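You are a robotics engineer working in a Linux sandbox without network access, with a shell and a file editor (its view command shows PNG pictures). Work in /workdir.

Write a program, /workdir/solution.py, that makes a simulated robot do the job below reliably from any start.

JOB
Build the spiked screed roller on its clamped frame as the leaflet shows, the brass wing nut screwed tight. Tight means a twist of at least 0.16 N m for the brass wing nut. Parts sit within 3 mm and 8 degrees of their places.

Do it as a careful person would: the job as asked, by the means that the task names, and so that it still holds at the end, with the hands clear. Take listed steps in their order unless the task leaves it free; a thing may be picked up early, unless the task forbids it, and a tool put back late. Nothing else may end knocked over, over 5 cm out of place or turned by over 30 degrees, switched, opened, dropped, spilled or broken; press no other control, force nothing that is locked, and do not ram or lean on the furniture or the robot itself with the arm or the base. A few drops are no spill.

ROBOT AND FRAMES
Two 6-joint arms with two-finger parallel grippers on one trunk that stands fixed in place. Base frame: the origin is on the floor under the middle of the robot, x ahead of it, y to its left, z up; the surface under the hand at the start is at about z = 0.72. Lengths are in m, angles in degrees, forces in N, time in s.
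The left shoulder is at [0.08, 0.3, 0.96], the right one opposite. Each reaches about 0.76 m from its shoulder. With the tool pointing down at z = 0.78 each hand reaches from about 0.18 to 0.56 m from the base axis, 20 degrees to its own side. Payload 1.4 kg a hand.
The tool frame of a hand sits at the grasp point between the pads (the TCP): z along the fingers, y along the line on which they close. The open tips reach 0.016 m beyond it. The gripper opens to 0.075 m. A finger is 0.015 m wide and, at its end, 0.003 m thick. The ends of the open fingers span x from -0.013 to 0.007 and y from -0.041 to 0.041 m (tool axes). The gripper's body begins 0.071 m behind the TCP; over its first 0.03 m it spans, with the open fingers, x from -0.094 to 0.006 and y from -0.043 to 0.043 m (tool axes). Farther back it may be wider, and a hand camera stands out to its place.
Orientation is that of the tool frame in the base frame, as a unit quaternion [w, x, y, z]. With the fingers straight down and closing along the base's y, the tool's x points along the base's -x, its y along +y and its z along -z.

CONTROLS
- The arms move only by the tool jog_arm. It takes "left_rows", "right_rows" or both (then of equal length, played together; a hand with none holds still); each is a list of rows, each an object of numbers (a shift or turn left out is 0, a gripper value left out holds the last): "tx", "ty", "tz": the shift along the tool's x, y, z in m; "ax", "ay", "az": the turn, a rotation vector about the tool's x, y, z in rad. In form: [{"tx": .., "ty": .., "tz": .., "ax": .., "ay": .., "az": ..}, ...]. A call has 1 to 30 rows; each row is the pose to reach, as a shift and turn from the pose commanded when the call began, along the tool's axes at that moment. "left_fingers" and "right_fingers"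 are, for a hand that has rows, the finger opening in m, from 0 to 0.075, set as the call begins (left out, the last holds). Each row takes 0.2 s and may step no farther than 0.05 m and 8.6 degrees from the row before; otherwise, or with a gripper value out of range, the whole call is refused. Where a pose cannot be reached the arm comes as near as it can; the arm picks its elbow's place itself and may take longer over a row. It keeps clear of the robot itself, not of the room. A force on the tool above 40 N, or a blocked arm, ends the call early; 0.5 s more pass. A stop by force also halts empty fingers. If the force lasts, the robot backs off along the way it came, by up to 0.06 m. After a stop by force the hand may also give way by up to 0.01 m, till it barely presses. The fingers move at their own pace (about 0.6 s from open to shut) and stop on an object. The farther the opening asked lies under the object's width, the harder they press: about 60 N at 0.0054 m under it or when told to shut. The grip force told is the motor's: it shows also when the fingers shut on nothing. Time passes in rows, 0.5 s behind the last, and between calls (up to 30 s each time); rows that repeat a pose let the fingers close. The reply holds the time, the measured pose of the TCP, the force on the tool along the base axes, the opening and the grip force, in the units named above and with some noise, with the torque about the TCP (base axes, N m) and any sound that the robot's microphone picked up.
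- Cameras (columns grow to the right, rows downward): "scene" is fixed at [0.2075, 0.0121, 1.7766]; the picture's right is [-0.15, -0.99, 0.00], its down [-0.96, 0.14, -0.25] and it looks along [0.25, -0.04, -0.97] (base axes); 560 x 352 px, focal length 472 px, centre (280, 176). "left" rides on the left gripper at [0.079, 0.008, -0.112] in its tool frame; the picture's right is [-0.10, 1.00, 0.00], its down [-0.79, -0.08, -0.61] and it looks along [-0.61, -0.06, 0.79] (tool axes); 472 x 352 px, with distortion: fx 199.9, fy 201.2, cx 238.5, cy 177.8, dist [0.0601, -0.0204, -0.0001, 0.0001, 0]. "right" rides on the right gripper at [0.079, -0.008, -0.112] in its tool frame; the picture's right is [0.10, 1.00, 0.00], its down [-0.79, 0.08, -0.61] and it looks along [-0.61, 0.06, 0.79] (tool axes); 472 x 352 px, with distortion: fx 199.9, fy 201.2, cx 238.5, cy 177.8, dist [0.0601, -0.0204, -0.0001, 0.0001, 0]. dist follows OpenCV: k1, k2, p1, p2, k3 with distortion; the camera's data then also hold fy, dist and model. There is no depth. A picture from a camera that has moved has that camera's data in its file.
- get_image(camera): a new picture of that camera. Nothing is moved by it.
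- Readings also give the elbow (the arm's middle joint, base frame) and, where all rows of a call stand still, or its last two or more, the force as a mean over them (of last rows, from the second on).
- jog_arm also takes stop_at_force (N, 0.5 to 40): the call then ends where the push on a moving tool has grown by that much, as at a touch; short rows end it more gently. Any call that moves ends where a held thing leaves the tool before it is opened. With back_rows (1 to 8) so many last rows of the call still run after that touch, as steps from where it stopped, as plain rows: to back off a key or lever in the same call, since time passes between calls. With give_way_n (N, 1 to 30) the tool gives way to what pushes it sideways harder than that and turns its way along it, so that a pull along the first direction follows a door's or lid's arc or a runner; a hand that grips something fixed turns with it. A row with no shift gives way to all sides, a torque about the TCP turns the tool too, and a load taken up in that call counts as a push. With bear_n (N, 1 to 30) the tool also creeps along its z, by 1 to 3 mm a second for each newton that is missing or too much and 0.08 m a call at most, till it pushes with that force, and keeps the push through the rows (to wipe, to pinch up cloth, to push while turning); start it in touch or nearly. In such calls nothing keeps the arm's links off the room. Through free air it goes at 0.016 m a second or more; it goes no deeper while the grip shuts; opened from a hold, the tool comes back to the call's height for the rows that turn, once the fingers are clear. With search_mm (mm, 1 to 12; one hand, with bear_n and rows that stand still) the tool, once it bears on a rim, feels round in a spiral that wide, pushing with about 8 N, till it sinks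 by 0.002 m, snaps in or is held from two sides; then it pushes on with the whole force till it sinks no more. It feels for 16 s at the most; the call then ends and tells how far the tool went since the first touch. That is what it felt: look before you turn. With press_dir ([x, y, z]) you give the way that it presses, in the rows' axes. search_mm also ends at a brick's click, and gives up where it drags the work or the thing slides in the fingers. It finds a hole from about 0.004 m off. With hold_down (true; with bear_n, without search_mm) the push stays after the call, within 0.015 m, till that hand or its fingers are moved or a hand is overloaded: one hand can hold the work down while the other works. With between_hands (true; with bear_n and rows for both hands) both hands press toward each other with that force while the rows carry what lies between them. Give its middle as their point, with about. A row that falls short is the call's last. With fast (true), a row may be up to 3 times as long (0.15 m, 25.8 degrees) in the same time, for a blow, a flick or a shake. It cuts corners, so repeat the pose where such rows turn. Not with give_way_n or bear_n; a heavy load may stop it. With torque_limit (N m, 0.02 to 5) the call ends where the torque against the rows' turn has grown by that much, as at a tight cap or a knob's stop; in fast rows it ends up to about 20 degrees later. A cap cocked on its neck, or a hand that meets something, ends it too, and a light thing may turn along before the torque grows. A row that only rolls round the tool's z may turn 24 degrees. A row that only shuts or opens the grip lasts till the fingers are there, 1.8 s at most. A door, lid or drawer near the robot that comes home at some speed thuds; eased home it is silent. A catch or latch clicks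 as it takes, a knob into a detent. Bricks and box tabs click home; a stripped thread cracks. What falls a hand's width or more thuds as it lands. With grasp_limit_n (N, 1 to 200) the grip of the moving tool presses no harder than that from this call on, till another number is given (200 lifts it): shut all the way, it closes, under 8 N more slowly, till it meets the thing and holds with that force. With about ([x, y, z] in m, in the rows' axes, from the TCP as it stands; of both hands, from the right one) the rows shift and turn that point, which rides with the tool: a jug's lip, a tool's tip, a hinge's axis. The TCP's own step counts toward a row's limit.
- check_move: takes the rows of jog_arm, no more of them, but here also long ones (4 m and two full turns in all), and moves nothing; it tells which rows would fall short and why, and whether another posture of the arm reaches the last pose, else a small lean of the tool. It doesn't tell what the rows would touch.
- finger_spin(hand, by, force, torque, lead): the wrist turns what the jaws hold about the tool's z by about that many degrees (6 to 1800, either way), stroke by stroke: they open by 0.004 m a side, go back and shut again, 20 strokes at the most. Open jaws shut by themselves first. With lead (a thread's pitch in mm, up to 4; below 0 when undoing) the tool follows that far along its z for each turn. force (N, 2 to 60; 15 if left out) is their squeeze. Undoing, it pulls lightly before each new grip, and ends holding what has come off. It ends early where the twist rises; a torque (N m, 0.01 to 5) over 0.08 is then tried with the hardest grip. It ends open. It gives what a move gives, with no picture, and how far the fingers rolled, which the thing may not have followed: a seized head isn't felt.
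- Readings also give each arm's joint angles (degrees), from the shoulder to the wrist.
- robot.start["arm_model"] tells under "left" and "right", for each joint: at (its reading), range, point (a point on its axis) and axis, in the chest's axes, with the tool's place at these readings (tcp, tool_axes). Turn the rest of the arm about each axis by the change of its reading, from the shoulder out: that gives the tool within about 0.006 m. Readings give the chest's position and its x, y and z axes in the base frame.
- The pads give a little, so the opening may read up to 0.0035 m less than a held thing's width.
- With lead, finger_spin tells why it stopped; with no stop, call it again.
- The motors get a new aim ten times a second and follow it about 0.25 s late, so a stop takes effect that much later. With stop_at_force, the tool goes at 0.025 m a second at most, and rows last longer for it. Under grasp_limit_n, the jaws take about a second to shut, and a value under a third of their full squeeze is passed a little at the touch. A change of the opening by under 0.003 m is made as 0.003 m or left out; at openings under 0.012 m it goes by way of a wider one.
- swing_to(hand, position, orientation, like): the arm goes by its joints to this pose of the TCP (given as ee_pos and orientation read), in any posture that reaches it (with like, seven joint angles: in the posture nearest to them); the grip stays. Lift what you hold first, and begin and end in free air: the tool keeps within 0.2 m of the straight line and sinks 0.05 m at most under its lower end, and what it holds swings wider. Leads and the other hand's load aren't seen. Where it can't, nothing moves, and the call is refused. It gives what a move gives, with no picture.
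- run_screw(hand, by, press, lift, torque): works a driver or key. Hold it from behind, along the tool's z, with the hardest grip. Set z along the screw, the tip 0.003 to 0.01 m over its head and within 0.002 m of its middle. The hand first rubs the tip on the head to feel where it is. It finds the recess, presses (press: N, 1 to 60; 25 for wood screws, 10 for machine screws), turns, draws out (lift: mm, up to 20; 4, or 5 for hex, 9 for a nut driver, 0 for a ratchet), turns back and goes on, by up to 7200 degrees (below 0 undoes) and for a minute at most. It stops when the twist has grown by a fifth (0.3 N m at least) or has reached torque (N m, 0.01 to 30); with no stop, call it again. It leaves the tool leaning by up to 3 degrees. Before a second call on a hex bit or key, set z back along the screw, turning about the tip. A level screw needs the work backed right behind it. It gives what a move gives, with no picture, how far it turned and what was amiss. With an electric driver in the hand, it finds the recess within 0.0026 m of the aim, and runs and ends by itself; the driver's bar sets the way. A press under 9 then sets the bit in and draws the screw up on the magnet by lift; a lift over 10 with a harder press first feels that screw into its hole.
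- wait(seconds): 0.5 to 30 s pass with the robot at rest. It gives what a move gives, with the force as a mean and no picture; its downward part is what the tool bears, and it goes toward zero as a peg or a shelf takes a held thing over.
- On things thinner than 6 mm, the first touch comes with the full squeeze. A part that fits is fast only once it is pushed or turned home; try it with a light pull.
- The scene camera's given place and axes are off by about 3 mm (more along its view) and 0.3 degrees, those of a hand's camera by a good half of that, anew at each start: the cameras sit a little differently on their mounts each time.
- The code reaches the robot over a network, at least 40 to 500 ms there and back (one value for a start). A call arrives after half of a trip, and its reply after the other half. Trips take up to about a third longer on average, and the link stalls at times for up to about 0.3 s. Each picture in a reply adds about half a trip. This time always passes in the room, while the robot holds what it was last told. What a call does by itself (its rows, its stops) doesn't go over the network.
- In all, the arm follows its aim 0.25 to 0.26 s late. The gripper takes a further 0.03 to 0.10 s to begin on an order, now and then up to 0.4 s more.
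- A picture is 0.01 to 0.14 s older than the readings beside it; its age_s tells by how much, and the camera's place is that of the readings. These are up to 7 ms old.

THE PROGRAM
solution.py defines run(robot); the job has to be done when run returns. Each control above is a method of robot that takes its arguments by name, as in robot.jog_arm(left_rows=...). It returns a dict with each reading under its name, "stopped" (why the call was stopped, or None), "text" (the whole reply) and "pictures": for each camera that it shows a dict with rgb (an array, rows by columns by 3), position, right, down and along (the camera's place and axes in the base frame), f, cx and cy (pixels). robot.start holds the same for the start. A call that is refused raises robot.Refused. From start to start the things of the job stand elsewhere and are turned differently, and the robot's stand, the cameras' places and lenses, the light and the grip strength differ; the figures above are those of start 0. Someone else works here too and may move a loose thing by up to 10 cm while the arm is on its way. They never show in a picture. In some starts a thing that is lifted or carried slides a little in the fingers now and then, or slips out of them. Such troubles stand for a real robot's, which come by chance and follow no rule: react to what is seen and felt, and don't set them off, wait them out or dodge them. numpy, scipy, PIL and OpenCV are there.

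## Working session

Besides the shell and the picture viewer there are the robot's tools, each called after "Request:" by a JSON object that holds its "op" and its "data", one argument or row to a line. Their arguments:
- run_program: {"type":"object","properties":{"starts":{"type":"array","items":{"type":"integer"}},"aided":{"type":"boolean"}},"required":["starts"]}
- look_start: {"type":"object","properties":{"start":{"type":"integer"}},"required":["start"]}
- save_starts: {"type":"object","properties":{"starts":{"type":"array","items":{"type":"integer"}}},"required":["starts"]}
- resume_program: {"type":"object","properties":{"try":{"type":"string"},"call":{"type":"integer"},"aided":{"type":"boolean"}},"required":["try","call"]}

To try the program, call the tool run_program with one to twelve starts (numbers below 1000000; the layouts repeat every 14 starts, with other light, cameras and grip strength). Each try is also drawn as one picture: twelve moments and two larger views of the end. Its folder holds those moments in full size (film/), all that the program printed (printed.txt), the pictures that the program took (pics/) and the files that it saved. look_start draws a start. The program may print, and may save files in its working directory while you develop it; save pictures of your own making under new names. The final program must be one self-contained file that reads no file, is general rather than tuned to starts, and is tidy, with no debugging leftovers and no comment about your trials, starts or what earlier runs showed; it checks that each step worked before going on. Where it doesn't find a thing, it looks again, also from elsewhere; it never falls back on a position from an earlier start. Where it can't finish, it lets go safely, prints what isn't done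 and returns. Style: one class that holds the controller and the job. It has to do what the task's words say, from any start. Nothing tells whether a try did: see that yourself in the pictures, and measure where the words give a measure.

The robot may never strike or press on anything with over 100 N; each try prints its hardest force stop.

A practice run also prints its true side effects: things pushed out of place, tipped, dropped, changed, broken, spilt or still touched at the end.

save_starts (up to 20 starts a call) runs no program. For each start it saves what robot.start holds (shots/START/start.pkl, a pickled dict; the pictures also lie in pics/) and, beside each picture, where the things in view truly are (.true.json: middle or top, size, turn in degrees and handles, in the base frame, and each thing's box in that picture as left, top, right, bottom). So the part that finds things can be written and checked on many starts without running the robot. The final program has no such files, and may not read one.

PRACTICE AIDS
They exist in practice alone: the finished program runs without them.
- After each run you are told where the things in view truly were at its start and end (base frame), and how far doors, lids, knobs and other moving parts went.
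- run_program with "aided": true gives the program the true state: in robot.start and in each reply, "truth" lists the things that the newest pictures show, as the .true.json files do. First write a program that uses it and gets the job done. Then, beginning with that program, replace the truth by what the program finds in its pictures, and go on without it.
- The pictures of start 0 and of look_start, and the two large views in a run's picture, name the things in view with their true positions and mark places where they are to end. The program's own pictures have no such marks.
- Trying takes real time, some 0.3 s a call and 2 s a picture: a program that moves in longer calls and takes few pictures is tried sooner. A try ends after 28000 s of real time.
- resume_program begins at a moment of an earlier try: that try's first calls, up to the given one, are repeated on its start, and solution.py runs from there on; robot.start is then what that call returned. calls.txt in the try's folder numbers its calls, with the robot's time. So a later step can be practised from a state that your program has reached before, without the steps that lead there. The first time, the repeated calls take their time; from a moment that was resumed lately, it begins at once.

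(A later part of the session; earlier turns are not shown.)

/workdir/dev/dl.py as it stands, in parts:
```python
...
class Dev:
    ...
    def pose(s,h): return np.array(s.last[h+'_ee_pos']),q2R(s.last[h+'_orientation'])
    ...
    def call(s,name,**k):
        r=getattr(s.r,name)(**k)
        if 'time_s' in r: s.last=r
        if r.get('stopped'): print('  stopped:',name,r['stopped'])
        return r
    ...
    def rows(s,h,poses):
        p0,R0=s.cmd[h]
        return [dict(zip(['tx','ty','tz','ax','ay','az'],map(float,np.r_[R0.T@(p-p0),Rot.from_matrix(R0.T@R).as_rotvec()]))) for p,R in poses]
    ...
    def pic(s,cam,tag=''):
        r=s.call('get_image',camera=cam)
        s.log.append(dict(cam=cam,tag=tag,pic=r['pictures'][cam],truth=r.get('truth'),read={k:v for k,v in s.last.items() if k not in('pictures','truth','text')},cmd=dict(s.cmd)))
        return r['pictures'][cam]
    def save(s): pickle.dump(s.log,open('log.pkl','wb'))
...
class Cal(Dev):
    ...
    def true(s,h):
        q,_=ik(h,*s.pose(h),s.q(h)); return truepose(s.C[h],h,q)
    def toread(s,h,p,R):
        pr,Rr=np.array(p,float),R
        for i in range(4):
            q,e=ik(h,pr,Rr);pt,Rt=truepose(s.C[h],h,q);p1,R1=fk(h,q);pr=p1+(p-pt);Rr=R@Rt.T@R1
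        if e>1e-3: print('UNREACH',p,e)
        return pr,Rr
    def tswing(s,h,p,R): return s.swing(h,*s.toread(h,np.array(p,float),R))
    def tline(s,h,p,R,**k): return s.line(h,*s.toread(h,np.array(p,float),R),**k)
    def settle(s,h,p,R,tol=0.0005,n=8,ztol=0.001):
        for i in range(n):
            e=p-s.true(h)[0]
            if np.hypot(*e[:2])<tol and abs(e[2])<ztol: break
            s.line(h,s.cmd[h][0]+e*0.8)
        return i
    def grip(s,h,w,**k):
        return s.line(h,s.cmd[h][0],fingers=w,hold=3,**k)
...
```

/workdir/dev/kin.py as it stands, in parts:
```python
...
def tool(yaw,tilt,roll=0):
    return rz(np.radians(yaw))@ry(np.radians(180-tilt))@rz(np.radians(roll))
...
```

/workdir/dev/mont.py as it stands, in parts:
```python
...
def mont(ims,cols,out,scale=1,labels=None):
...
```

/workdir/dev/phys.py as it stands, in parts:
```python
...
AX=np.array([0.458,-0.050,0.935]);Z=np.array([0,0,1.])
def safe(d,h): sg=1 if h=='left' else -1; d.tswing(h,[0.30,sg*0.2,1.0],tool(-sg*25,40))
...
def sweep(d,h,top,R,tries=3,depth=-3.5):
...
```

```bash
cd /workdir; ls dev runs; cat dev/kin.py dev/dl.py dev/phys.py
```

```text
dev:
__pycache__
cal.pkl
cal0.py
cal1.py
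cal2.py
cal3.py
cam.py
dl.py
kin.py
mont.py
phys.py
ringfit.py
sil.py

runs:
002_start12
003_start0
004_start0
005_start0
005_start13
006_start0
007_start0
008_start0
009_start0
010_start0
011_start0
012_start0
import numpy as np
from scipy.spatial.transform import Rotation as Rot
BASE={'left':np.array([0.06,0.3,0.96]),'right':np.array([0.06,-0.3,0.96])}
LO=np.radians([-148,-88,2,-88,-88,-118]);HI=np.radians([148,118,175,88,88,118])
def rx(a):c,s=np.cos(a),np.sin(a);return np.array([[1,0,0],[0,c,-s],[0,s,c]])
def ry(a):c,s=np.cos(a),np.sin(a);return np.array([[c,0,s],[0,1,0],[-s,0,c]])
def rz(a):c,s=np.cos(a),np.sin(a);return np.array([[c,-s,0],[s,c,0],[0,0,1]])
def toq(hand,j):
    j=np.radians(np.array(j,float)); s=-1 if hand=='left' else 1
    return np.array([s*j[0],j[1],j[3],j[4],s*(j[5]-np.pi/2),s*j[6]])
def fromq(hand,q):
    s=-1 if hand=='left' else 1
    return np.degrees([s*q[0],q[1],0,q[2],q[3],s*q[4]+np.pi/2,s*q[5]])
def fk(hand,q,frames=False):
    F=[]
    R=rz(q[0]);p=BASE[hand].copy();F.append((p,R[:,2]))
    p=p+R@[0.02,0,0];F.append((p,R[:,1]));R=R@ry(q[1])
    p=p+R@[0,0,0.264];F.append((p,R[:,1]));R=R@ry(q[2])
    p=p+R@[-0.06,0,0.245];F.append((p,R[:,1]));R=R@ry(q[3])
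    p=p+R@[0,0,0.074];F.append((p,R[:,0]));R=R@rx(q[4])
    F.append((p,R[:,2]));R=R@rz(q[5])
    p=p+R@[0.044,0,0.1663]
    return (p,R,F) if frames else (p,R)
def q2R(o): return Rot.from_quat([o[1],o[2],o[3],o[0]]).as_matrix()
def R2q(R):
    x=Rot.from_matrix(R).as_quat();return [float(x[3]),float(x[0]),float(x[1]),float(x[2])]
def jac(hand,q):
    p,R,F=fk(hand,q,True)
    return p,R,np.array([np.r_[np.cross(a,p-o),a] for o,a in F]).T
def ik(hand,p,R,q0=None,it=60):
    if q0 is None:
        d=p-BASE[hand]; q0=np.array([np.arctan2(d[1],d[0]),0.6,1.4,0.6,0,0])
    q=q0.copy()
    for i in range(it):
        pp,RR,J=jac(hand,q)
        e=np.r_[p-pp,0.2*Rot.from_matrix(R@RR.T).as_rotvec()];J[3:]*=0.2
        if np.linalg.norm(e)<1e-5:break
        dq=np.linalg.solve(J.T@J+1e-5*np.eye(6),J.T@e)
        q=np.clip(q+dq*min(1,0.4/np.abs(dq).max()),LO,HI)
    return q,np.linalg.norm(e)
def tool(yaw,tilt,roll=0):
    return rz(np.radians(yaw))@ry(np.radians(180-tilt))@rz(np.radians(roll))
if __name__=='__main__':
    import pickle
    for i in range(14):
        d=pickle.load(open(f'shots/{i}/start.pkl','rb'))
        for h in BASE:
            p,R=fk(h,toq(h,d['arm_model'][h]['at']))
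            print(i,h,np.round((p-d[h+'_ee_pos'])*1000,1),np.round(np.degrees(Rot.from_matrix(R@q2R(d[h+'_orientation']).T).as_rotvec()),2),np.round((p-[0,0,.96]-d['arm_model'][h]['tcp'])*1000,1))
"""development helpers"""
import sys,pickle,time
import numpy as np
from kin import *
CAMP={'left':np.array([0.079,0.008,-0.112]),'right':np.array([0.079,-0.008,-0.112])}
class Dev:
    def __init__(s,robot):
        s.r=robot; s.last=robot.start; s.log=[]; s.cmd={}
        for h in BASE: s.cmd[h]=s.pose(h)
        s.truth=robot.start.get('truth')
    def pose(s,h): return np.array(s.last[h+'_ee_pos']),q2R(s.last[h+'_orientation'])
    def q(s,h): return toq(h,s.last[h+'_joint angles'])
    def call(s,name,**k):
        r=getattr(s.r,name)(**k)
        if 'time_s' in r: s.last=r
        if r.get('stopped'): print('  stopped:',name,r['stopped'])
        return r
    def swing(s,h,p,R):
        q,e=ik(h,np.array(p),R)
        if e>1e-3: print('unreach',h,p,e); return None
        r=s.call('swing_to',hand=h,position=[float(x) for x in p],orientation=R2q(R),like=[float(x) for x in fromq(h,q)]); s.cmd[h]=(np.array(p,float),R); return r
    def rows(s,h,poses):
        p0,R0=s.cmd[h]
        return [dict(zip(['tx','ty','tz','ax','ay','az'],map(float,np.r_[R0.T@(p-p0),Rot.from_matrix(R0.T@R).as_rotvec()]))) for p,R in poses]
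    def line(s,h,p,R=None,step=0.03,astep=7,hold=0,fingers=None,**k):
        p0,R0=s.cmd[h]; p=np.array(p,float); R=R0 if R is None else R
        w=Rot.from_matrix(R0.T@R).as_rotvec()
        n=int(max(1,np.ceil(np.linalg.norm(p-p0)/step),np.ceil(np.degrees(np.linalg.norm(w))/astep)))
        poses=[(p0+(p-p0)*i/n,R0@Rot.from_rotvec(w*i/n).as_matrix()) for i in range(1,n+1)]+[(p,R)]*hold
        if fingers is not None: k[h+'_fingers']=fingers
        while poses:
            part,poses=poses[:30],poses[30:]
            r=s.call('jog_arm',**{h+'_rows':s.rows(h,part)},**k); s.cmd[h]=part[-1]
            if r.get('stopped'): s.cmd[h]=s.pose(h); break
        return r
    def err(s,h):
        p,R=s.pose(h); pc,Rc=s.cmd[h]
        return np.round((p-pc)*1000,1),np.round(np.degrees(Rot.from_matrix(R@Rc.T).as_rotvec()),2)
    def pic(s,cam,tag=''):
        r=s.call('get_image',camera=cam)
        s.log.append(dict(cam=cam,tag=tag,pic=r['pictures'][cam],truth=r.get('truth'),read={k:v for k,v in s.last.items() if k not in('pictures','truth','text')},cmd=dict(s.cmd)))
        return r['pictures'][cam]
    def save(s): pickle.dump(s.log,open('log.pkl','wb'))
    def park(s,h):
        sg=1 if h=='left' else -1
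        return s.swing(h,[0.2,sg*0.55,1.0],tool(sg*60,10))
from cal0 import truepose,truecam
class Cal(Dev):
    def __init__(s,robot,start):
        super().__init__(robot); C=pickle.load(open('/workdir/dev/cal.pkl','rb')); s.C={h:C[start,h] for h in BASE}
    def true(s,h):
        q,_=ik(h,*s.pose(h),s.q(h)); return truepose(s.C[h],h,q)
    def toread(s,h,p,R):
        pr,Rr=np.array(p,float),R
        for i in range(4):
            q,e=ik(h,pr,Rr);pt,Rt=truepose(s.C[h],h,q);p1,R1=fk(h,q);pr=p1+(p-pt);Rr=R@Rt.T@R1
        if e>1e-3: print('UNREACH',p,e)
        return pr,Rr
    def tswing(s,h,p,R): return s.swing(h,*s.toread(h,np.array(p,float),R))
    def tline(s,h,p,R,**k): return s.line(h,*s.toread(h,np.array(p,float),R),**k)
    def settle(s,h,p,R,tol=0.0005,n=8,ztol=0.001):
        for i in range(n):
            e=p-s.true(h)[0]
            if np.hypot(*e[:2])<tol and abs(e[2])<ztol: break
            s.line(h,s.cmd[h][0]+e*0.8)
        return i
    def grip(s,h,w,**k):
        return s.line(h,s.cmd[h][0],fingers=w,hold=3,**k)
    def thing(s,name,near):
        r=s.call('get_image',camera=s.eye); s.lastpic=r
        T=[t for t in r['truth'] if t['name']==name]
        return min(T,key=lambda t:np.linalg.norm(np.array(t['centre'])-near)) if T else None
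from dl import *
np.set_printoptions(precision=1,suppress=True,linewidth=200)
AX=np.array([0.458,-0.050,0.935]);Z=np.array([0,0,1.])
def safe(d,h): sg=1 if h=='left' else -1; d.tswing(h,[0.30,sg*0.2,1.0],tool(-sg*25,40))
def pick(d,h,P,yaw,tilt,w,z=0.0175,name=None):
    P=np.array(P);R=tool(yaw,tilt);k=(0.72+z-P[2])/np.cos(np.radians(tilt)) if P[2]<0.75 else 0.004
    g=P-R[:,2]*k+R[:,0]*0.002;g[2]=0.72+z if P[2]<0.75 else g[2]
    pre=g+Z*0.05 if P[2]<0.75 else g-R[:,2]*0.05
    d.tswing(h,np.r_[pre[:2]-0.03*R[:2,2],0.97],R);d.tline(h,pre,R,fingers=w);d.tline(h,g,R,step=0.01);d.settle(h,g,R,tol=0.001,n=4);d.pic(h,'pregrasp')
    d.grip(h,0.0);print('w',d.last[h+'_gripper_width'],d.last[h+'_grasp_force'])
    p,R1=d.true(h);off=R1.T@(P-p);off[1]=0
    d.tline(h,g+Z*0.04,R,step=0.01);d.tline(h,np.r_[g[:2]-0.04*R[:2,2],0.97 if P[2]<0.75 else 1.03],R)
    return off
def look(d,h,name,off,tag=''):
    d.pic(h,tag);p,R=d.true(h)
    T=[t for t in d.log[-1]['truth'] if t['name']==name];t=min(T,key=lambda t:np.linalg.norm(t['centre']-p))
    o=R.T@(t['centre']-p);print('  held',name,'off',off*1000,'true',o*1000,'yaw',t['yaw'],'tilt',t['tilt'],'tool yaw %.1f'%np.degrees(np.arctan2(-R[0,1],R[1,1])))
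    return o,t
def sweep(d,h,top,R,tries=3,depth=-3.5):
    u=np.cross(R[:,1],Z);v=R[:,1];A=np.c_[u,v,Z];pos=lambda:A.T@(d.true(h)[0]-top)*1000
    for k in range(tries):
        t=top-u*0.004+Z*0.004+v*[0,0.0012,-0.0012][k]
        d.tline(h,t+Z*0.004,R);d.tline(h,t,R);d.settle(h,t,R,ztol=0.002,tol=0.0005,n=5);a=pos()
        d.line(h,d.cmd[h][0]-Z*0.011-u*0.002,step=0.002);b=pos()
        d.line(h,d.cmd[h][0]+u*0.008,step=0.0006);c=pos()
        d.line(h,d.cmd[h][0]-Z*0.005-u*0.004,step=0.002);e=pos()
        print('  sweep',a,b,c,e,d.last[h+'_ft_force'])
        if e[2]<depth: return True
        d.line(h,d.cmd[h][0]+Z*0.02,step=0.005)
    return False
def down(d,h,top,R,dz,w):
    u=np.cross(R[:,1],Z);A=np.c_[u,R[:,1],Z]
    d.tline(h,top-Z*dz,R,step=0.005);print('  down',dz,A.T@(d.true(h)[0]-top)*1000,d.last[h+'_ft_force'],d.last[h+'_moment'])
    r=d.grip(h,w);print('  heard',r.get('heard'))
    r=d.line(h,d.cmd[h][0]-R[:,2]*0.06-u*0.02);print('  heard',r.get('heard'));d.pic(h,'after')
    print('  stack',[(t['name'][:7],t['centre'][2],t['yaw'],t['tilt']) for t in d.log[-1]['truth'] if np.hypot(*(t['centre']-AX)[:2])<0.01])
    d.tline(h,np.r_[d.cmd[h][0][:2],1.0],R)
    return [t for t in d.log[-1]['truth'] if t['name']=='six-sided core']
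```

```bash
cd /workdir; cat runs/010_start0/solution.py; echo -----; cat runs/011_start0/solution.py; echo ----; cat runs/010_start0/printed.txt | tail -30; cat dev/cam.py dev/cal0.py dev/mont.py
```

```text
import sys; sys.path.insert(0,'/workdir/dev')
from phys import *
def nut(d,h,tag=''):
    d.pic(h,tag);t=[t for t in d.log[-1]['truth'] if 'nut' in t['name'][-4:]];print('  nut',tag,[{k:v for k,v in x.items() if k not in('name','box')} for x in t]);return t[0] if t else None
def run(robot):
  d=Cal(robot,0)
  try:
    safe(d,'left');h='right';safe(d,h)
    P=np.array([0.434,-0.378,0.728]);a=rz(np.radians(-64))[:,0]
    R=tool(-64,-25);W=P+a*0.004
    g=W-R[:,2]*0.010+R[:,0]*0.002;print(g)
    d.tswing(h,g+Z*0.1,R);d.tline(h,g+Z*0.03,R,fingers=0.06);d.tline(h,g,R,step=0.01);d.settle(h,g,R,tol=0.001,n=4);nut(d,h,'pre')
    d.grip(h,0.0,grasp_limit_n=30);d.grip(h,0.0);print('w',d.last[h+'_gripper_width'],d.last[h+'_grasp_force'])
    p,R1=d.true(h);off=R1.T@(P-a*0.0105-p);off[1]=0;print('base off',off*1000)
    d.tline(h,g+Z*0.06,R,step=0.01);nut(d,h,'held')
    R=tool(45,50);S=np.array([0.42,-0.25,0.7235]);g=S-R@off
    d.tline(h,g+Z*0.06,R);nut(d,h,'held2');d.tline(h,g,R,step=0.005);d.settle(h,g,R,tol=0.002,n=3);nut(d,h,'down')
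    r=d.grip(h,0.06);print(r.get('heard'));d.tline(h,g+Z*0.05,R);t=nut(d,h,'stood')
    P=np.array(t['centre']);P[2]=0.725
    yaw=(t['yaw']+90)%180-90
    R=tool(yaw,35);g=P-R[:,2]*0.015+R[:,0]*0.002;g[2]=0.7375
    d.tline(h,g+Z*0.05,R,fingers=0.04);d.tline(h,g,R,step=0.01);d.settle(h,g,R,tol=0.001,n=4);nut(d,h,'pre2')
    d.grip(h,0.0,grasp_limit_n=200);print('w',d.last[h+'_gripper_width'],d.last[h+'_grasp_force'])
    p,R1=d.true(h);off=R1.T@(P-p);off[1]=0;print('hub off',off*1000)
    d.tline(h,g+Z*0.06,R);d.tline(h,[0.38,-0.15,0.98],tool(32,35));R=tool(32,35)
    top=AX+Z*0.005-R@off;d.tline(h,top+Z*0.015,R);nut(d,h,'above')
    d.tswing('left',AX+[-0.05,0.07,-0.01],tool(-47,40));d.pic('left')
  finally: d.save()
-----
import sys; sys.path.insert(0,'/workdir/dev')
from phys import *
def nut(d,h,tag=''):
    d.pic(h,tag);t=[t for t in d.log[-1]['truth'] if 'nut' in t['name'][-4:]];print('  nut',tag,[(x['centre'],x['yaw'],x['tilt']) for x in t]);return t[0] if t else None
def run(robot):
  d=Cal(robot,0)
  try:
    h='right';off=np.array([-0.0011,0,0.0158]);R=tool(32,35)
    d.tswing('left',AX+[-0.07,0.13,0.02],tool(-55,40))
    top=AX+Z*0.005-R@off;d.tswing(h,top+Z*0.015,R)
    def hub():
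        p,R=d.true(h);return (p+R@off-AX-Z*0.005)*1000
    def show(tag): print(tag,hub(),d.last[h+'_ft_force'],d.last[h+'_moment'],d.last[h+'_gripper_width'],d.last.get('heard'))
    def turn(y0,y1,dz,**k):
        n=int(np.ceil(abs(y1-y0)/6));poses=[]
        for y in np.linspace(y0,y1,n+1)[1:]:
            R=tool(y,35);poses.append(d.toread(h,AX+Z*(0.005+dz)-R@off,R))
        r=d.call('jog_arm',right_rows=d.rows(h,poses),**k);d.cmd[h]=poses[-1] if not r['stopped'] else d.pose(h)
    turn(32,87,0.01);R=tool(87,35);top=AX+Z*0.005-R@off;show('start')
    sweep(d,h,top,R,tries=1,depth=5);show('swept');nut(d,h);d.pic('left')
    for y in range(87,-23,-22):
        turn(y,y-22,-0.007);show(f'turn {y-22}')
    nut(d,h);d.pic('left')
    turn(-23,-24,0.0);show('relaxed')
    turn(-24,-25,0.006);show('pull')
    turn(-25,-26,0.0);show('relaxed')
    d.grip(h,0.06);show('open');nut(d,h);d.pic('left')
    d.call('wait',seconds=2);nut(d,h)
  finally: d.save()
----
[ 0.4 -0.4  0.7]
  nut pre [{'centre': [0.434, -0.378, 0.728], 'size': [0.04, 0.016, 0.021], 'yaw': 26.0, 'tilt': 90, 'foot_top_z': [0.72, 0.736]}]
w 0.0378 28.6
base off [11.9  0.  15.9]
  nut held [{'centre': [0.434, -0.375, 0.783], 'size': [0.04, 0.016, 0.021], 'yaw': 28.0, 'tilt': 90, 'foot_top_z': [0.769, 0.797]}]
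  nut held2 [{'centre': [0.423, -0.249, 0.79], 'size': [0.04, 0.016, 0.021], 'yaw': 119.0, 'tilt': 16, 'foot_top_z': [0.776, 0.804]}]
  nut down [{'centre': [0.422, -0.248, 0.732], 'size': [0.04, 0.016, 0.021], 'yaw': 119.0, 'tilt': 16, 'foot_top_z': [0.718, 0.747]}]
None
  nut stood [{'centre': [0.42, -0.251, 0.73], 'size': [0.04, 0.016, 0.021], 'yaw': 119.0, 'tilt': 0, 'foot_top_z': [0.72, 0.741]}]
  nut pre2 [{'centre': [0.42, -0.251, 0.73], 'size': [0.04, 0.016, 0.021], 'yaw': 119.0, 'tilt': 0, 'foot_top_z': [0.72, 0.741]}]
w 0.0147 60.2
hub off [-1.1  0.  15.8]
  nut above [{'centre': [0.458, -0.05, 0.959], 'size': [0.04, 0.016, 0.021], 'yaw': -147.0, 'tilt': 0, 'foot_top_z': [0.949, 0.97]}]
import numpy as np,cv2
from kin import *
class Cam:
    def __init__(s,pic,p=None,R=None):
        s.rgb=pic['rgb'];s.p=np.array(pic['position'],float) if p is None else p
        if R is None:
            R=np.array([pic['right'],pic['down'],pic['along']],float).T;u,_,v=np.linalg.svd(R);R=u@v
        s.R=R;s.f=np.array([pic['f'],pic.get('fy',pic['f'])]);s.c=np.array([pic['cx'],pic['cy']],float)
        s.k=np.array(pic.get('dist',np.zeros(5)),float);s.pic=pic
    def moved(s,p,R): return Cam(s.pic,p,R)
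    def proj(s,P):
        v=(np.asarray(P,float)-s.p)@s.R; n=v[...,:2]/np.maximum(v[...,2:],1e-3)
        r2=np.minimum((n**2).sum(-1,keepdims=True),3.0);k=s.k;x,y=n[...,:1],n[...,1:]
        n=n*(1+k[0]*r2+k[1]*r2**2+k[4]*r2**3)+np.concatenate([2*k[2]*x*y+k[3]*(r2+2*x*x),k[2]*(r2+2*y*y)+2*k[3]*x*y],-1)
        return n*s.f+s.c
    def ray(s,uv):
        uv=np.asarray(uv,float);K=np.array([[s.f[0],0,s.c[0]],[0,s.f[1],s.c[1]],[0,0,1]])
        n=cv2.undistortPoints(uv.reshape(-1,1,2),K,s.k).reshape(uv.shape)
        d=np.concatenate([n,np.ones(uv.shape[:-1]+(1,))],-1)@s.R.T
        return d/np.linalg.norm(d,axis=-1,keepdims=True)
    def onz(s,uv,z):
        d=s.ray(uv);return s.p+d*((z-s.p[2])/d[...,2:])
import sys;sys.path.insert(0,'/workdir/dev')
from cam import *
import pickle
def grav(h,q):
    p,R,F=fk(h,q,True)
    pts=[((F[1][0]+F[2][0])/2,1.2,1),((F[2][0]+F[3][0])/2,1.0,2),(F[4][0],0.5,3),(F[4][0]+0.06*R[:,2],0.8,5)]
    t=np.zeros(6)
    for c,m,last in pts:
        for j in range(last+1): t[j]+=np.cross(c-F[j][0],[0,0,-9.81*m])@F[j][1]
    return t
def truepose(d,h,q):
    g=grav(h,q);p,R=fk(h,q+d['off']+d['comp']*g+d['gs']*np.tanh(g/0.05))
    Rb=Rot.from_rotvec(d['base'][3:]).as_matrix();return BASE[h]+Rb@(p-BASE[h])+d['base'][:3],Rb@R
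def truecam(d,l):
    h=l['cam'];cam=Cam(l['pic']);q=toq(h,l['read'][h+'_joint angles']);p,R=fk(h,q)
    cp=R.T@(cam.p-p);cR=R.T@cam.R;p,R=truepose(d,h,q)
    return cam.moved(p+R@(cp+d['cam'][:3]),R@Rot.from_rotvec(d['cam'][3:]).as_matrix()@cR)
def rect(cam,o,u,v,nu,nv,res):
    g=np.array(o)+np.arange(nu)[None,:,None]*res*np.array(u)+np.arange(nv)[:,None,None]*res*np.array(v)
    uv=cam.proj(g).astype(np.float32);return cv2.remap(cam.rgb[...,::-1].copy(),uv[...,0],uv[...,1],cv2.INTER_CUBIC)
def grid(im,step):
    im=im.copy()
    for x in range(0,im.shape[1],step):
        for y in range(0,im.shape[0],step): cv2.circle(im,(x,y),1,(0,255,0) if (x//step)%5 or (y//step)%5 else (0,0,255),-1)
    return im
import sys,glob,cv2,numpy as np
def mont(ims,cols,out,scale=1,labels=None):
    H=max(i.shape[0] for i in ims);W=max(i.shape[1] for i in ims)
    o=[]
    for k,i in enumerate(ims):
        c=np.zeros((H,W,3),np.uint8);c[:i.shape[0],:i.shape[1]]=i
        c=cv2.resize(c,None,fx=scale,fy=scale,interpolation=cv2.INTER_CUBIC if scale>1 else cv2.INTER_AREA)
        if labels: cv2.putText(c,str(labels[k]),(3,14),0,0.5,(0,255,255),1)
        o.append(c)
    while len(o)%cols:o.append(np.zeros_like(o[0]))
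    cv2.imwrite(out,np.vstack([np.hstack(o[r:r+cols]) for r in range(0,len(o),cols)]))
if __name__=='__main__':
    cols=int(sys.argv[1]);sc=float(sys.argv[2]);fs=sys.argv[3:]
    mont([cv2.imread(f) for f in fs],cols,'/workdir/v/a.png',sc,[f.split('/')[-1][:-4] for f in fs])
```

```bash
cd /workdir; cat > solution.py <<'EOF'
import sys; sys.path.insert(0,'/workdir/dev')
from phys import *
def nut(d,h,tag=''):
    d.pic(h,tag);t=[t for t in d.log[-1]['truth'] if 'nut' in t['name'][-4:]];print('  nut',tag,[(x['centre'],x['yaw'],x['tilt']) for x in t]);return t[0] if t else None
def run(robot):
  d=Cal(robot,0)
  try:
    safe(d,'left');h='right';safe(d,h)
    P=np.array([0.434,-0.378,0.728]);a=rz(np.radians(-64))[:,0]
    R=tool(-64,-25);W=P+a*0.004
    g=W-R[:,2]*0.010+R[:,0]*0.002;print(g)
    d.tswing(h,g+Z*0.1,R);d.tline(h,g+Z*0.03,R,fingers=0.06);d.tline(h,g,R,step=0.01);d.settle(h,g,R,tol=0.001,n=4);nut(d,h,'pre')
    d.grip(h,0.0,grasp_limit_n=30);d.grip(h,0.0);print('w',d.last[h+'_gripper_width'],d.last[h+'_grasp_force'])
    p,R1=d.true(h);off=R1.T@(P-a*0.0105-p);off[1]=0;print('base off',off*1000)
    d.tline(h,g+Z*0.06,R,step=0.01);nut(d,h,'held')
    R=tool(45,50);S=np.array([0.42,-0.25,0.7235]);g=S-R@off
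    d.tline(h,g+Z*0.06,R);nut(d,h,'held2');d.tline(h,g,R,step=0.005);d.settle(h,g,R,tol=0.002,n=3);nut(d,h,'down')
    r=d.grip(h,0.06);print(r.get('heard'));d.tline(h,g+Z*0.05,R);t=nut(d,h,'stood')
    P=np.array(t['centre']);P[2]=0.725
    yaw=(t['yaw']+90)%180-90
    R=tool(yaw,35);g=P-R[:,2]*0.015+R[:,0]*0.002;g[2]=0.7375
    d.tline(h,g+Z*0.05,R,fingers=0.04);d.tline(h,g,R,step=0.01);d.settle(h,g,R,tol=0.001,n=4);nut(d,h,'pre2')
    d.grip(h,0.0,grasp_limit_n=200);print('w',d.last[h+'_gripper_width'],d.last[h+'_grasp_force'])
    p,R1=d.true(h);off=R1.T@(P-p);off[1]=0;print('hub off',off*1000)
    d.tline(h,g+Z*0.06,R);d.tline(h,[0.38,-0.15,0.98],tool(32,35));R=tool(32,35)
    top=AX+Z*0.005-R@off;d.tline(h,top+Z*0.015,R);nut(d,h,'above')
    d.tswing('left',AX+[-0.07,0.13,0.02],tool(-55,40));d.pic('left')
    def hub():
        p,R=d.true(h);return (p+R@off-AX-Z*0.005)*1000
    def show(tag): print(tag,hub(),d.last[h+'_ft_force'],d.last[h+'_moment'],d.last[h+'_gripper_width'],d.last.get('heard'))
    def turn(y0,y1,dz,**k):
        n=int(np.ceil(abs(y1-y0)/6));poses=[]
        for y in np.linspace(y0,y1,n+1)[1:]:
            R=tool(y,35);poses.append(d.toread(h,AX+Z*(0.005+dz)-R@off,R))
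        r=d.call('jog_arm',right_rows=d.rows(h,poses),**k);d.cmd[h]=poses[-1] if not r['stopped'] else d.pose(h)
    turn(32,87,0.01);R=tool(87,35);top=AX+Z*0.005-R@off;show('start')
    sweep(d,h,top,R,tries=1,depth=5);show('swept');nut(d,h);d.pic('left')
    for y in range(87,-23,-22):
        turn(y,y-22,-0.007);show(f'turn {y-22}')
    nut(d,h);d.pic('left')
    turn(-23,-24,0.0);show('relaxed')
    turn(-24,-25,0.006);show('pull')
    turn(-25,-26,0.0);show('relaxed')
    d.grip(h,0.06);show('open');nut(d,h);d.pic('left')
    d.call('wait',seconds=2);nut(d,h)
  finally: d.save()
EOF
```

```text
(no output)
```

Request:
{"op": "resume_program", "data": {
  "try": "009_start0",
  "call": 276,
  "aided": true
}}

```text
start 0: the program ran to its end; ended at 459 s after 54 calls; force stops 0; side effects: none; picture: runs/013_start0/film.png
truly, at the start (base frame, m): six-sided core middle [0.508, -0.156, 0.798], turned -96.0 degrees; spike ring middle [0.308, -0.086, 0.728], turned 174.0 degrees; spike ring middle [0.394, -0.1, 0.728], turned -7.0 degrees; spike ring middle [0.439, 0.061, 0.728], turned -27.0 degrees; spike ring middle [0.443, 0.186, 0.728], turned -119.0 degrees; spike ring middle [0.33, 0.232, 0.728], turned 45.0 degrees; spike ring middle [0.539, 0.131, 0.728], turned -2.0 degrees; spike ring middle [0.633, 0.009, 0.728], turned 121.0 degrees; spike ring middle [0.645, 0.155, 0.728], turned -83.0 degrees; end disc middle [0.574, -0.259, 0.726], turned 6.0 degrees; end disc middle [0.433, -0.184, 0.726], turned 179.0 degrees; steel collar middle [0.424, -0.308, 0.725], turned -45.0 degrees; brass wing nut middle [0.434, -0.378, 0.728], turned 26.0 degrees; square walnut block middle [0.413, 0.342, 0.73], turned -91.0 degrees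; short walnut block middle [0.343, 0.325, 0.73], turned -91.0 degrees; short walnut block middle [0.483, 0.325, 0.73], turned -89.0 degrees
truly, at the end (base frame, m): six-sided core middle [0.458, -0.05, 0.838], turned -61.0 degrees; spike ring middle [0.458, -0.05, 0.782], turned 179.0 degrees; spike ring middle [0.458, -0.05, 0.798], turned -1.0 degrees; spike ring middle [0.458, -0.05, 0.814], turned -61.0 degrees; spike ring middle [0.458, -0.05, 0.83], turned -121.0 degrees; spike ring middle [0.33, 0.232, 0.728], turned 45.0 degrees; spike ring middle [0.458, -0.05, 0.846], turned 1.0 degrees; spike ring middle [0.458, -0.05, 0.878], turned 121.0 degrees; spike ring middle [0.458, -0.05, 0.862], turned -119.0 degrees; end disc middle [0.458, -0.05, 0.908], turned 30.0 degrees; end disc middle [0.458, -0.05, 0.768], turned -121.0 degrees; steel collar middle [0.458, -0.05, 0.919], turned -12.0 degrees; brass wing nut middle [0.663, 0.094, 0.727], turned -45.0 degrees; peg block middle [0.505, -0.154, 0.74], turned -96.0 degrees; short walnut block middle [0.483, 0.325, 0.73], turned -89.0 degrees; square walnut block middle [0.413, 0.342, 0.73], turned -91.0 degrees
truly, parts that move: blue mailer left inner wall turns from 90 (shut) to 0 (open) degrees: -0 at the start, -0 to -0 on the way, -0 at the end; blue mailer left wall top turns from 90 (shut) to 0 (open) degrees: -0 at the start, -0 to -0 on the way, -0 at the end
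[ 0.4 -0.4  0.7]
  nut pre [([0.434, -0.378, 0.728], 26.0, 90)]
w 0.0378 28.7
base off [11.9  0.  16. ]
  nut held [([0.435, -0.376, 0.783], 27.0, 90)]
  stopped: jog_arm stopped in row 18 (right hand): the held thing left the tool; the commanded pose is now the measured one
  nut held2 [([0.448, -0.268, 0.727], -90.0, 120)]
  nut down [([0.448, -0.268, 0.727], -90.0, 120)]
None
  nut stood [([0.458, -0.277, 0.727], -84.0, 120)]
  nut pre2 [([0.458, -0.277, 0.727], -84.0, 120)]
w 0.0102 60.2
hub off [-0.3  0.  15.7]
  nut above [([0.454, -0.046, 0.956], 35.0, 91)]
start [-0.4  0.4 10.7] [-3.2, -1.3, -1.7] [0.01, -0.05, -0.04] 0.0099 None
  sweep [-4.3 -0.   3.7] [-4.7 -0.6  0.3] [-0.7 -0.3  0.3] [-1.4 -1.2  0.1] [1.8, -0.1, 3.5]
swept [ 1.2 -1.3  0.2] [1.8, -0.1, 3.5] [-0.03, 0.08, -0.02] 0.0099 None
  nut  [([0.455, -0.05, 0.942], 90.0, 91)]
turn 65 [2.3 2.1 0.7] [5.5, 0.1, 3.5] [-0.03, 0.08, 0.07] 0.0099 None
turn 43 [4.6 2.2 0.5] [4.4, 1.0, 2.3] [0.0, 0.06, 0.06] 0.0099 None
turn 21 [ 5.6  1.9 -1.2] [0.9, 0.2, -0.1] [-0.01, -0.09, 0.04] 0.0099 None
turn -1 [ 5.9  0.7 -1.2] [-1.6, -1.1, -0.2] [0.05, -0.08, 0.06] 0.0099 None
turn -23 [ 6.  -1.4 -1.4] [-0.6, 0.2, 1.7] [-0.05, -0.01, 0.05] 0.0096 None
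  nut  [([0.468, -0.046, 0.94], -21.0, 90)]
relaxed [ 2.  -2.3  0.6] [-3.7, -3.7, -2.6] [0.04, -0.05, 0.01] 0.0096 None
pull [ 1.1 -1.5  6.5] [-3.4, -5.5, -3.4] [0.05, 0.02, 0.02] 0.0096 None
relaxed [ 0.8 -0.6  3. ] [-0.7, -0.5, 2.4] [-0.06, 0.05, 0.0] 0.0096 None
open [ 0.4 -0.6  1.6] [0.9, 0.0, 0.2] [-0.03, 0.01, -0.01] 0.0595 thud
  nut  [([0.663, 0.094, 0.727], -45.0, 120)]
  nut  [([0.663, 0.094, 0.727], -45.0, 120)]
```

```bash
cd /workdir; cat > /tmp/s.py <<'EOF'
import sys;sys.path.insert(0,'dev')
import pickle,cv2,numpy as np
from mont import mont
ims=[];lab=[]
for run in ['010_start0','013_start0']:
    L=pickle.load(open(f'runs/{run}/log.pkl','rb'))
    for l in L:
        if l['tag'] in('pre','held','held2','stood'):
            im=l['pic']['rgb'][40:190,160:320,::-1];ims.append(np.ascontiguousarray(im));lab.append(run[:3]+l['tag'])
mont(ims,4,'v/a.png',2.4,lab)
EOF
python /tmp/s.py; sed -n 270,292p runs/013_start0/calls.txt | cut -c1-200
```

```text
270 382.9 s jog_arm
271 383.9 s jog_arm
272 385.6 s jog_arm
273 386.8 s jog_arm
274 386.9 s get_image
275 387.9 s jog_arm
276 389.1 s swing_to
277 390.0 s swing_to
278 390.8 s swing_to
279 392.7 s swing_to
280 393.9 s jog_arm
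281 395.2 s jog_arm
282 396.0 s jog_arm
283 396.1 s get_image
284 398.5 s jog_arm
285 399.9 s jog_arm
286 401.9 s jog_arm
287 402.1 s get_image
288 406.3 s jog_arm
289 406.4 s get_image
290 409.5 s jog_arm
291 409.7 s get_image
292 411.6 s jog_arm
```

View /workdir/v/a.png

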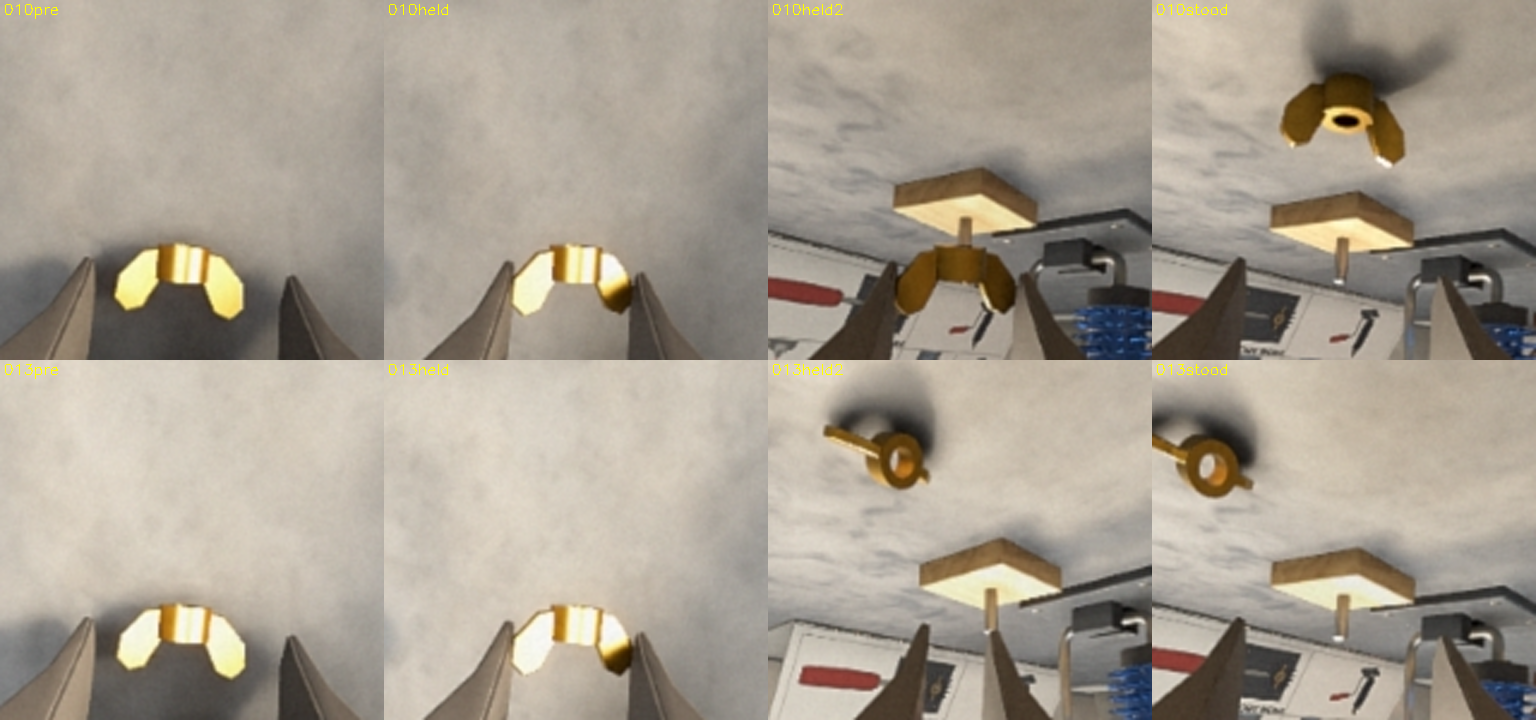

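```bash
cd /workdir; python - <<'EOF'
s=open('solution.py').read()
s=s.replace("d.grip(h,0.0,grasp_limit_n=30);d.grip(h,0.0);","d.grip(h,0.0);")
s=s.replace("    d.tline(h,g+Z*0.06,R);nut(d,h,'held2');","""    p0,R0=d.true(h);w=Rot.from_matrix(R0.T@R).as_rotvec()
    for f in (.25,.5,.75,1):
        d.tline(h,p0+(g+Z*0.06-p0)*f,R0@Rot.from_rotvec(w*f).as_matrix());print(d.last[h+'_gripper_width']);nut(d,h,'mid')
    nut(d,h,'held2');""")
open('solution.py','w').write(s)
EOF
```

```text
(no output)
```

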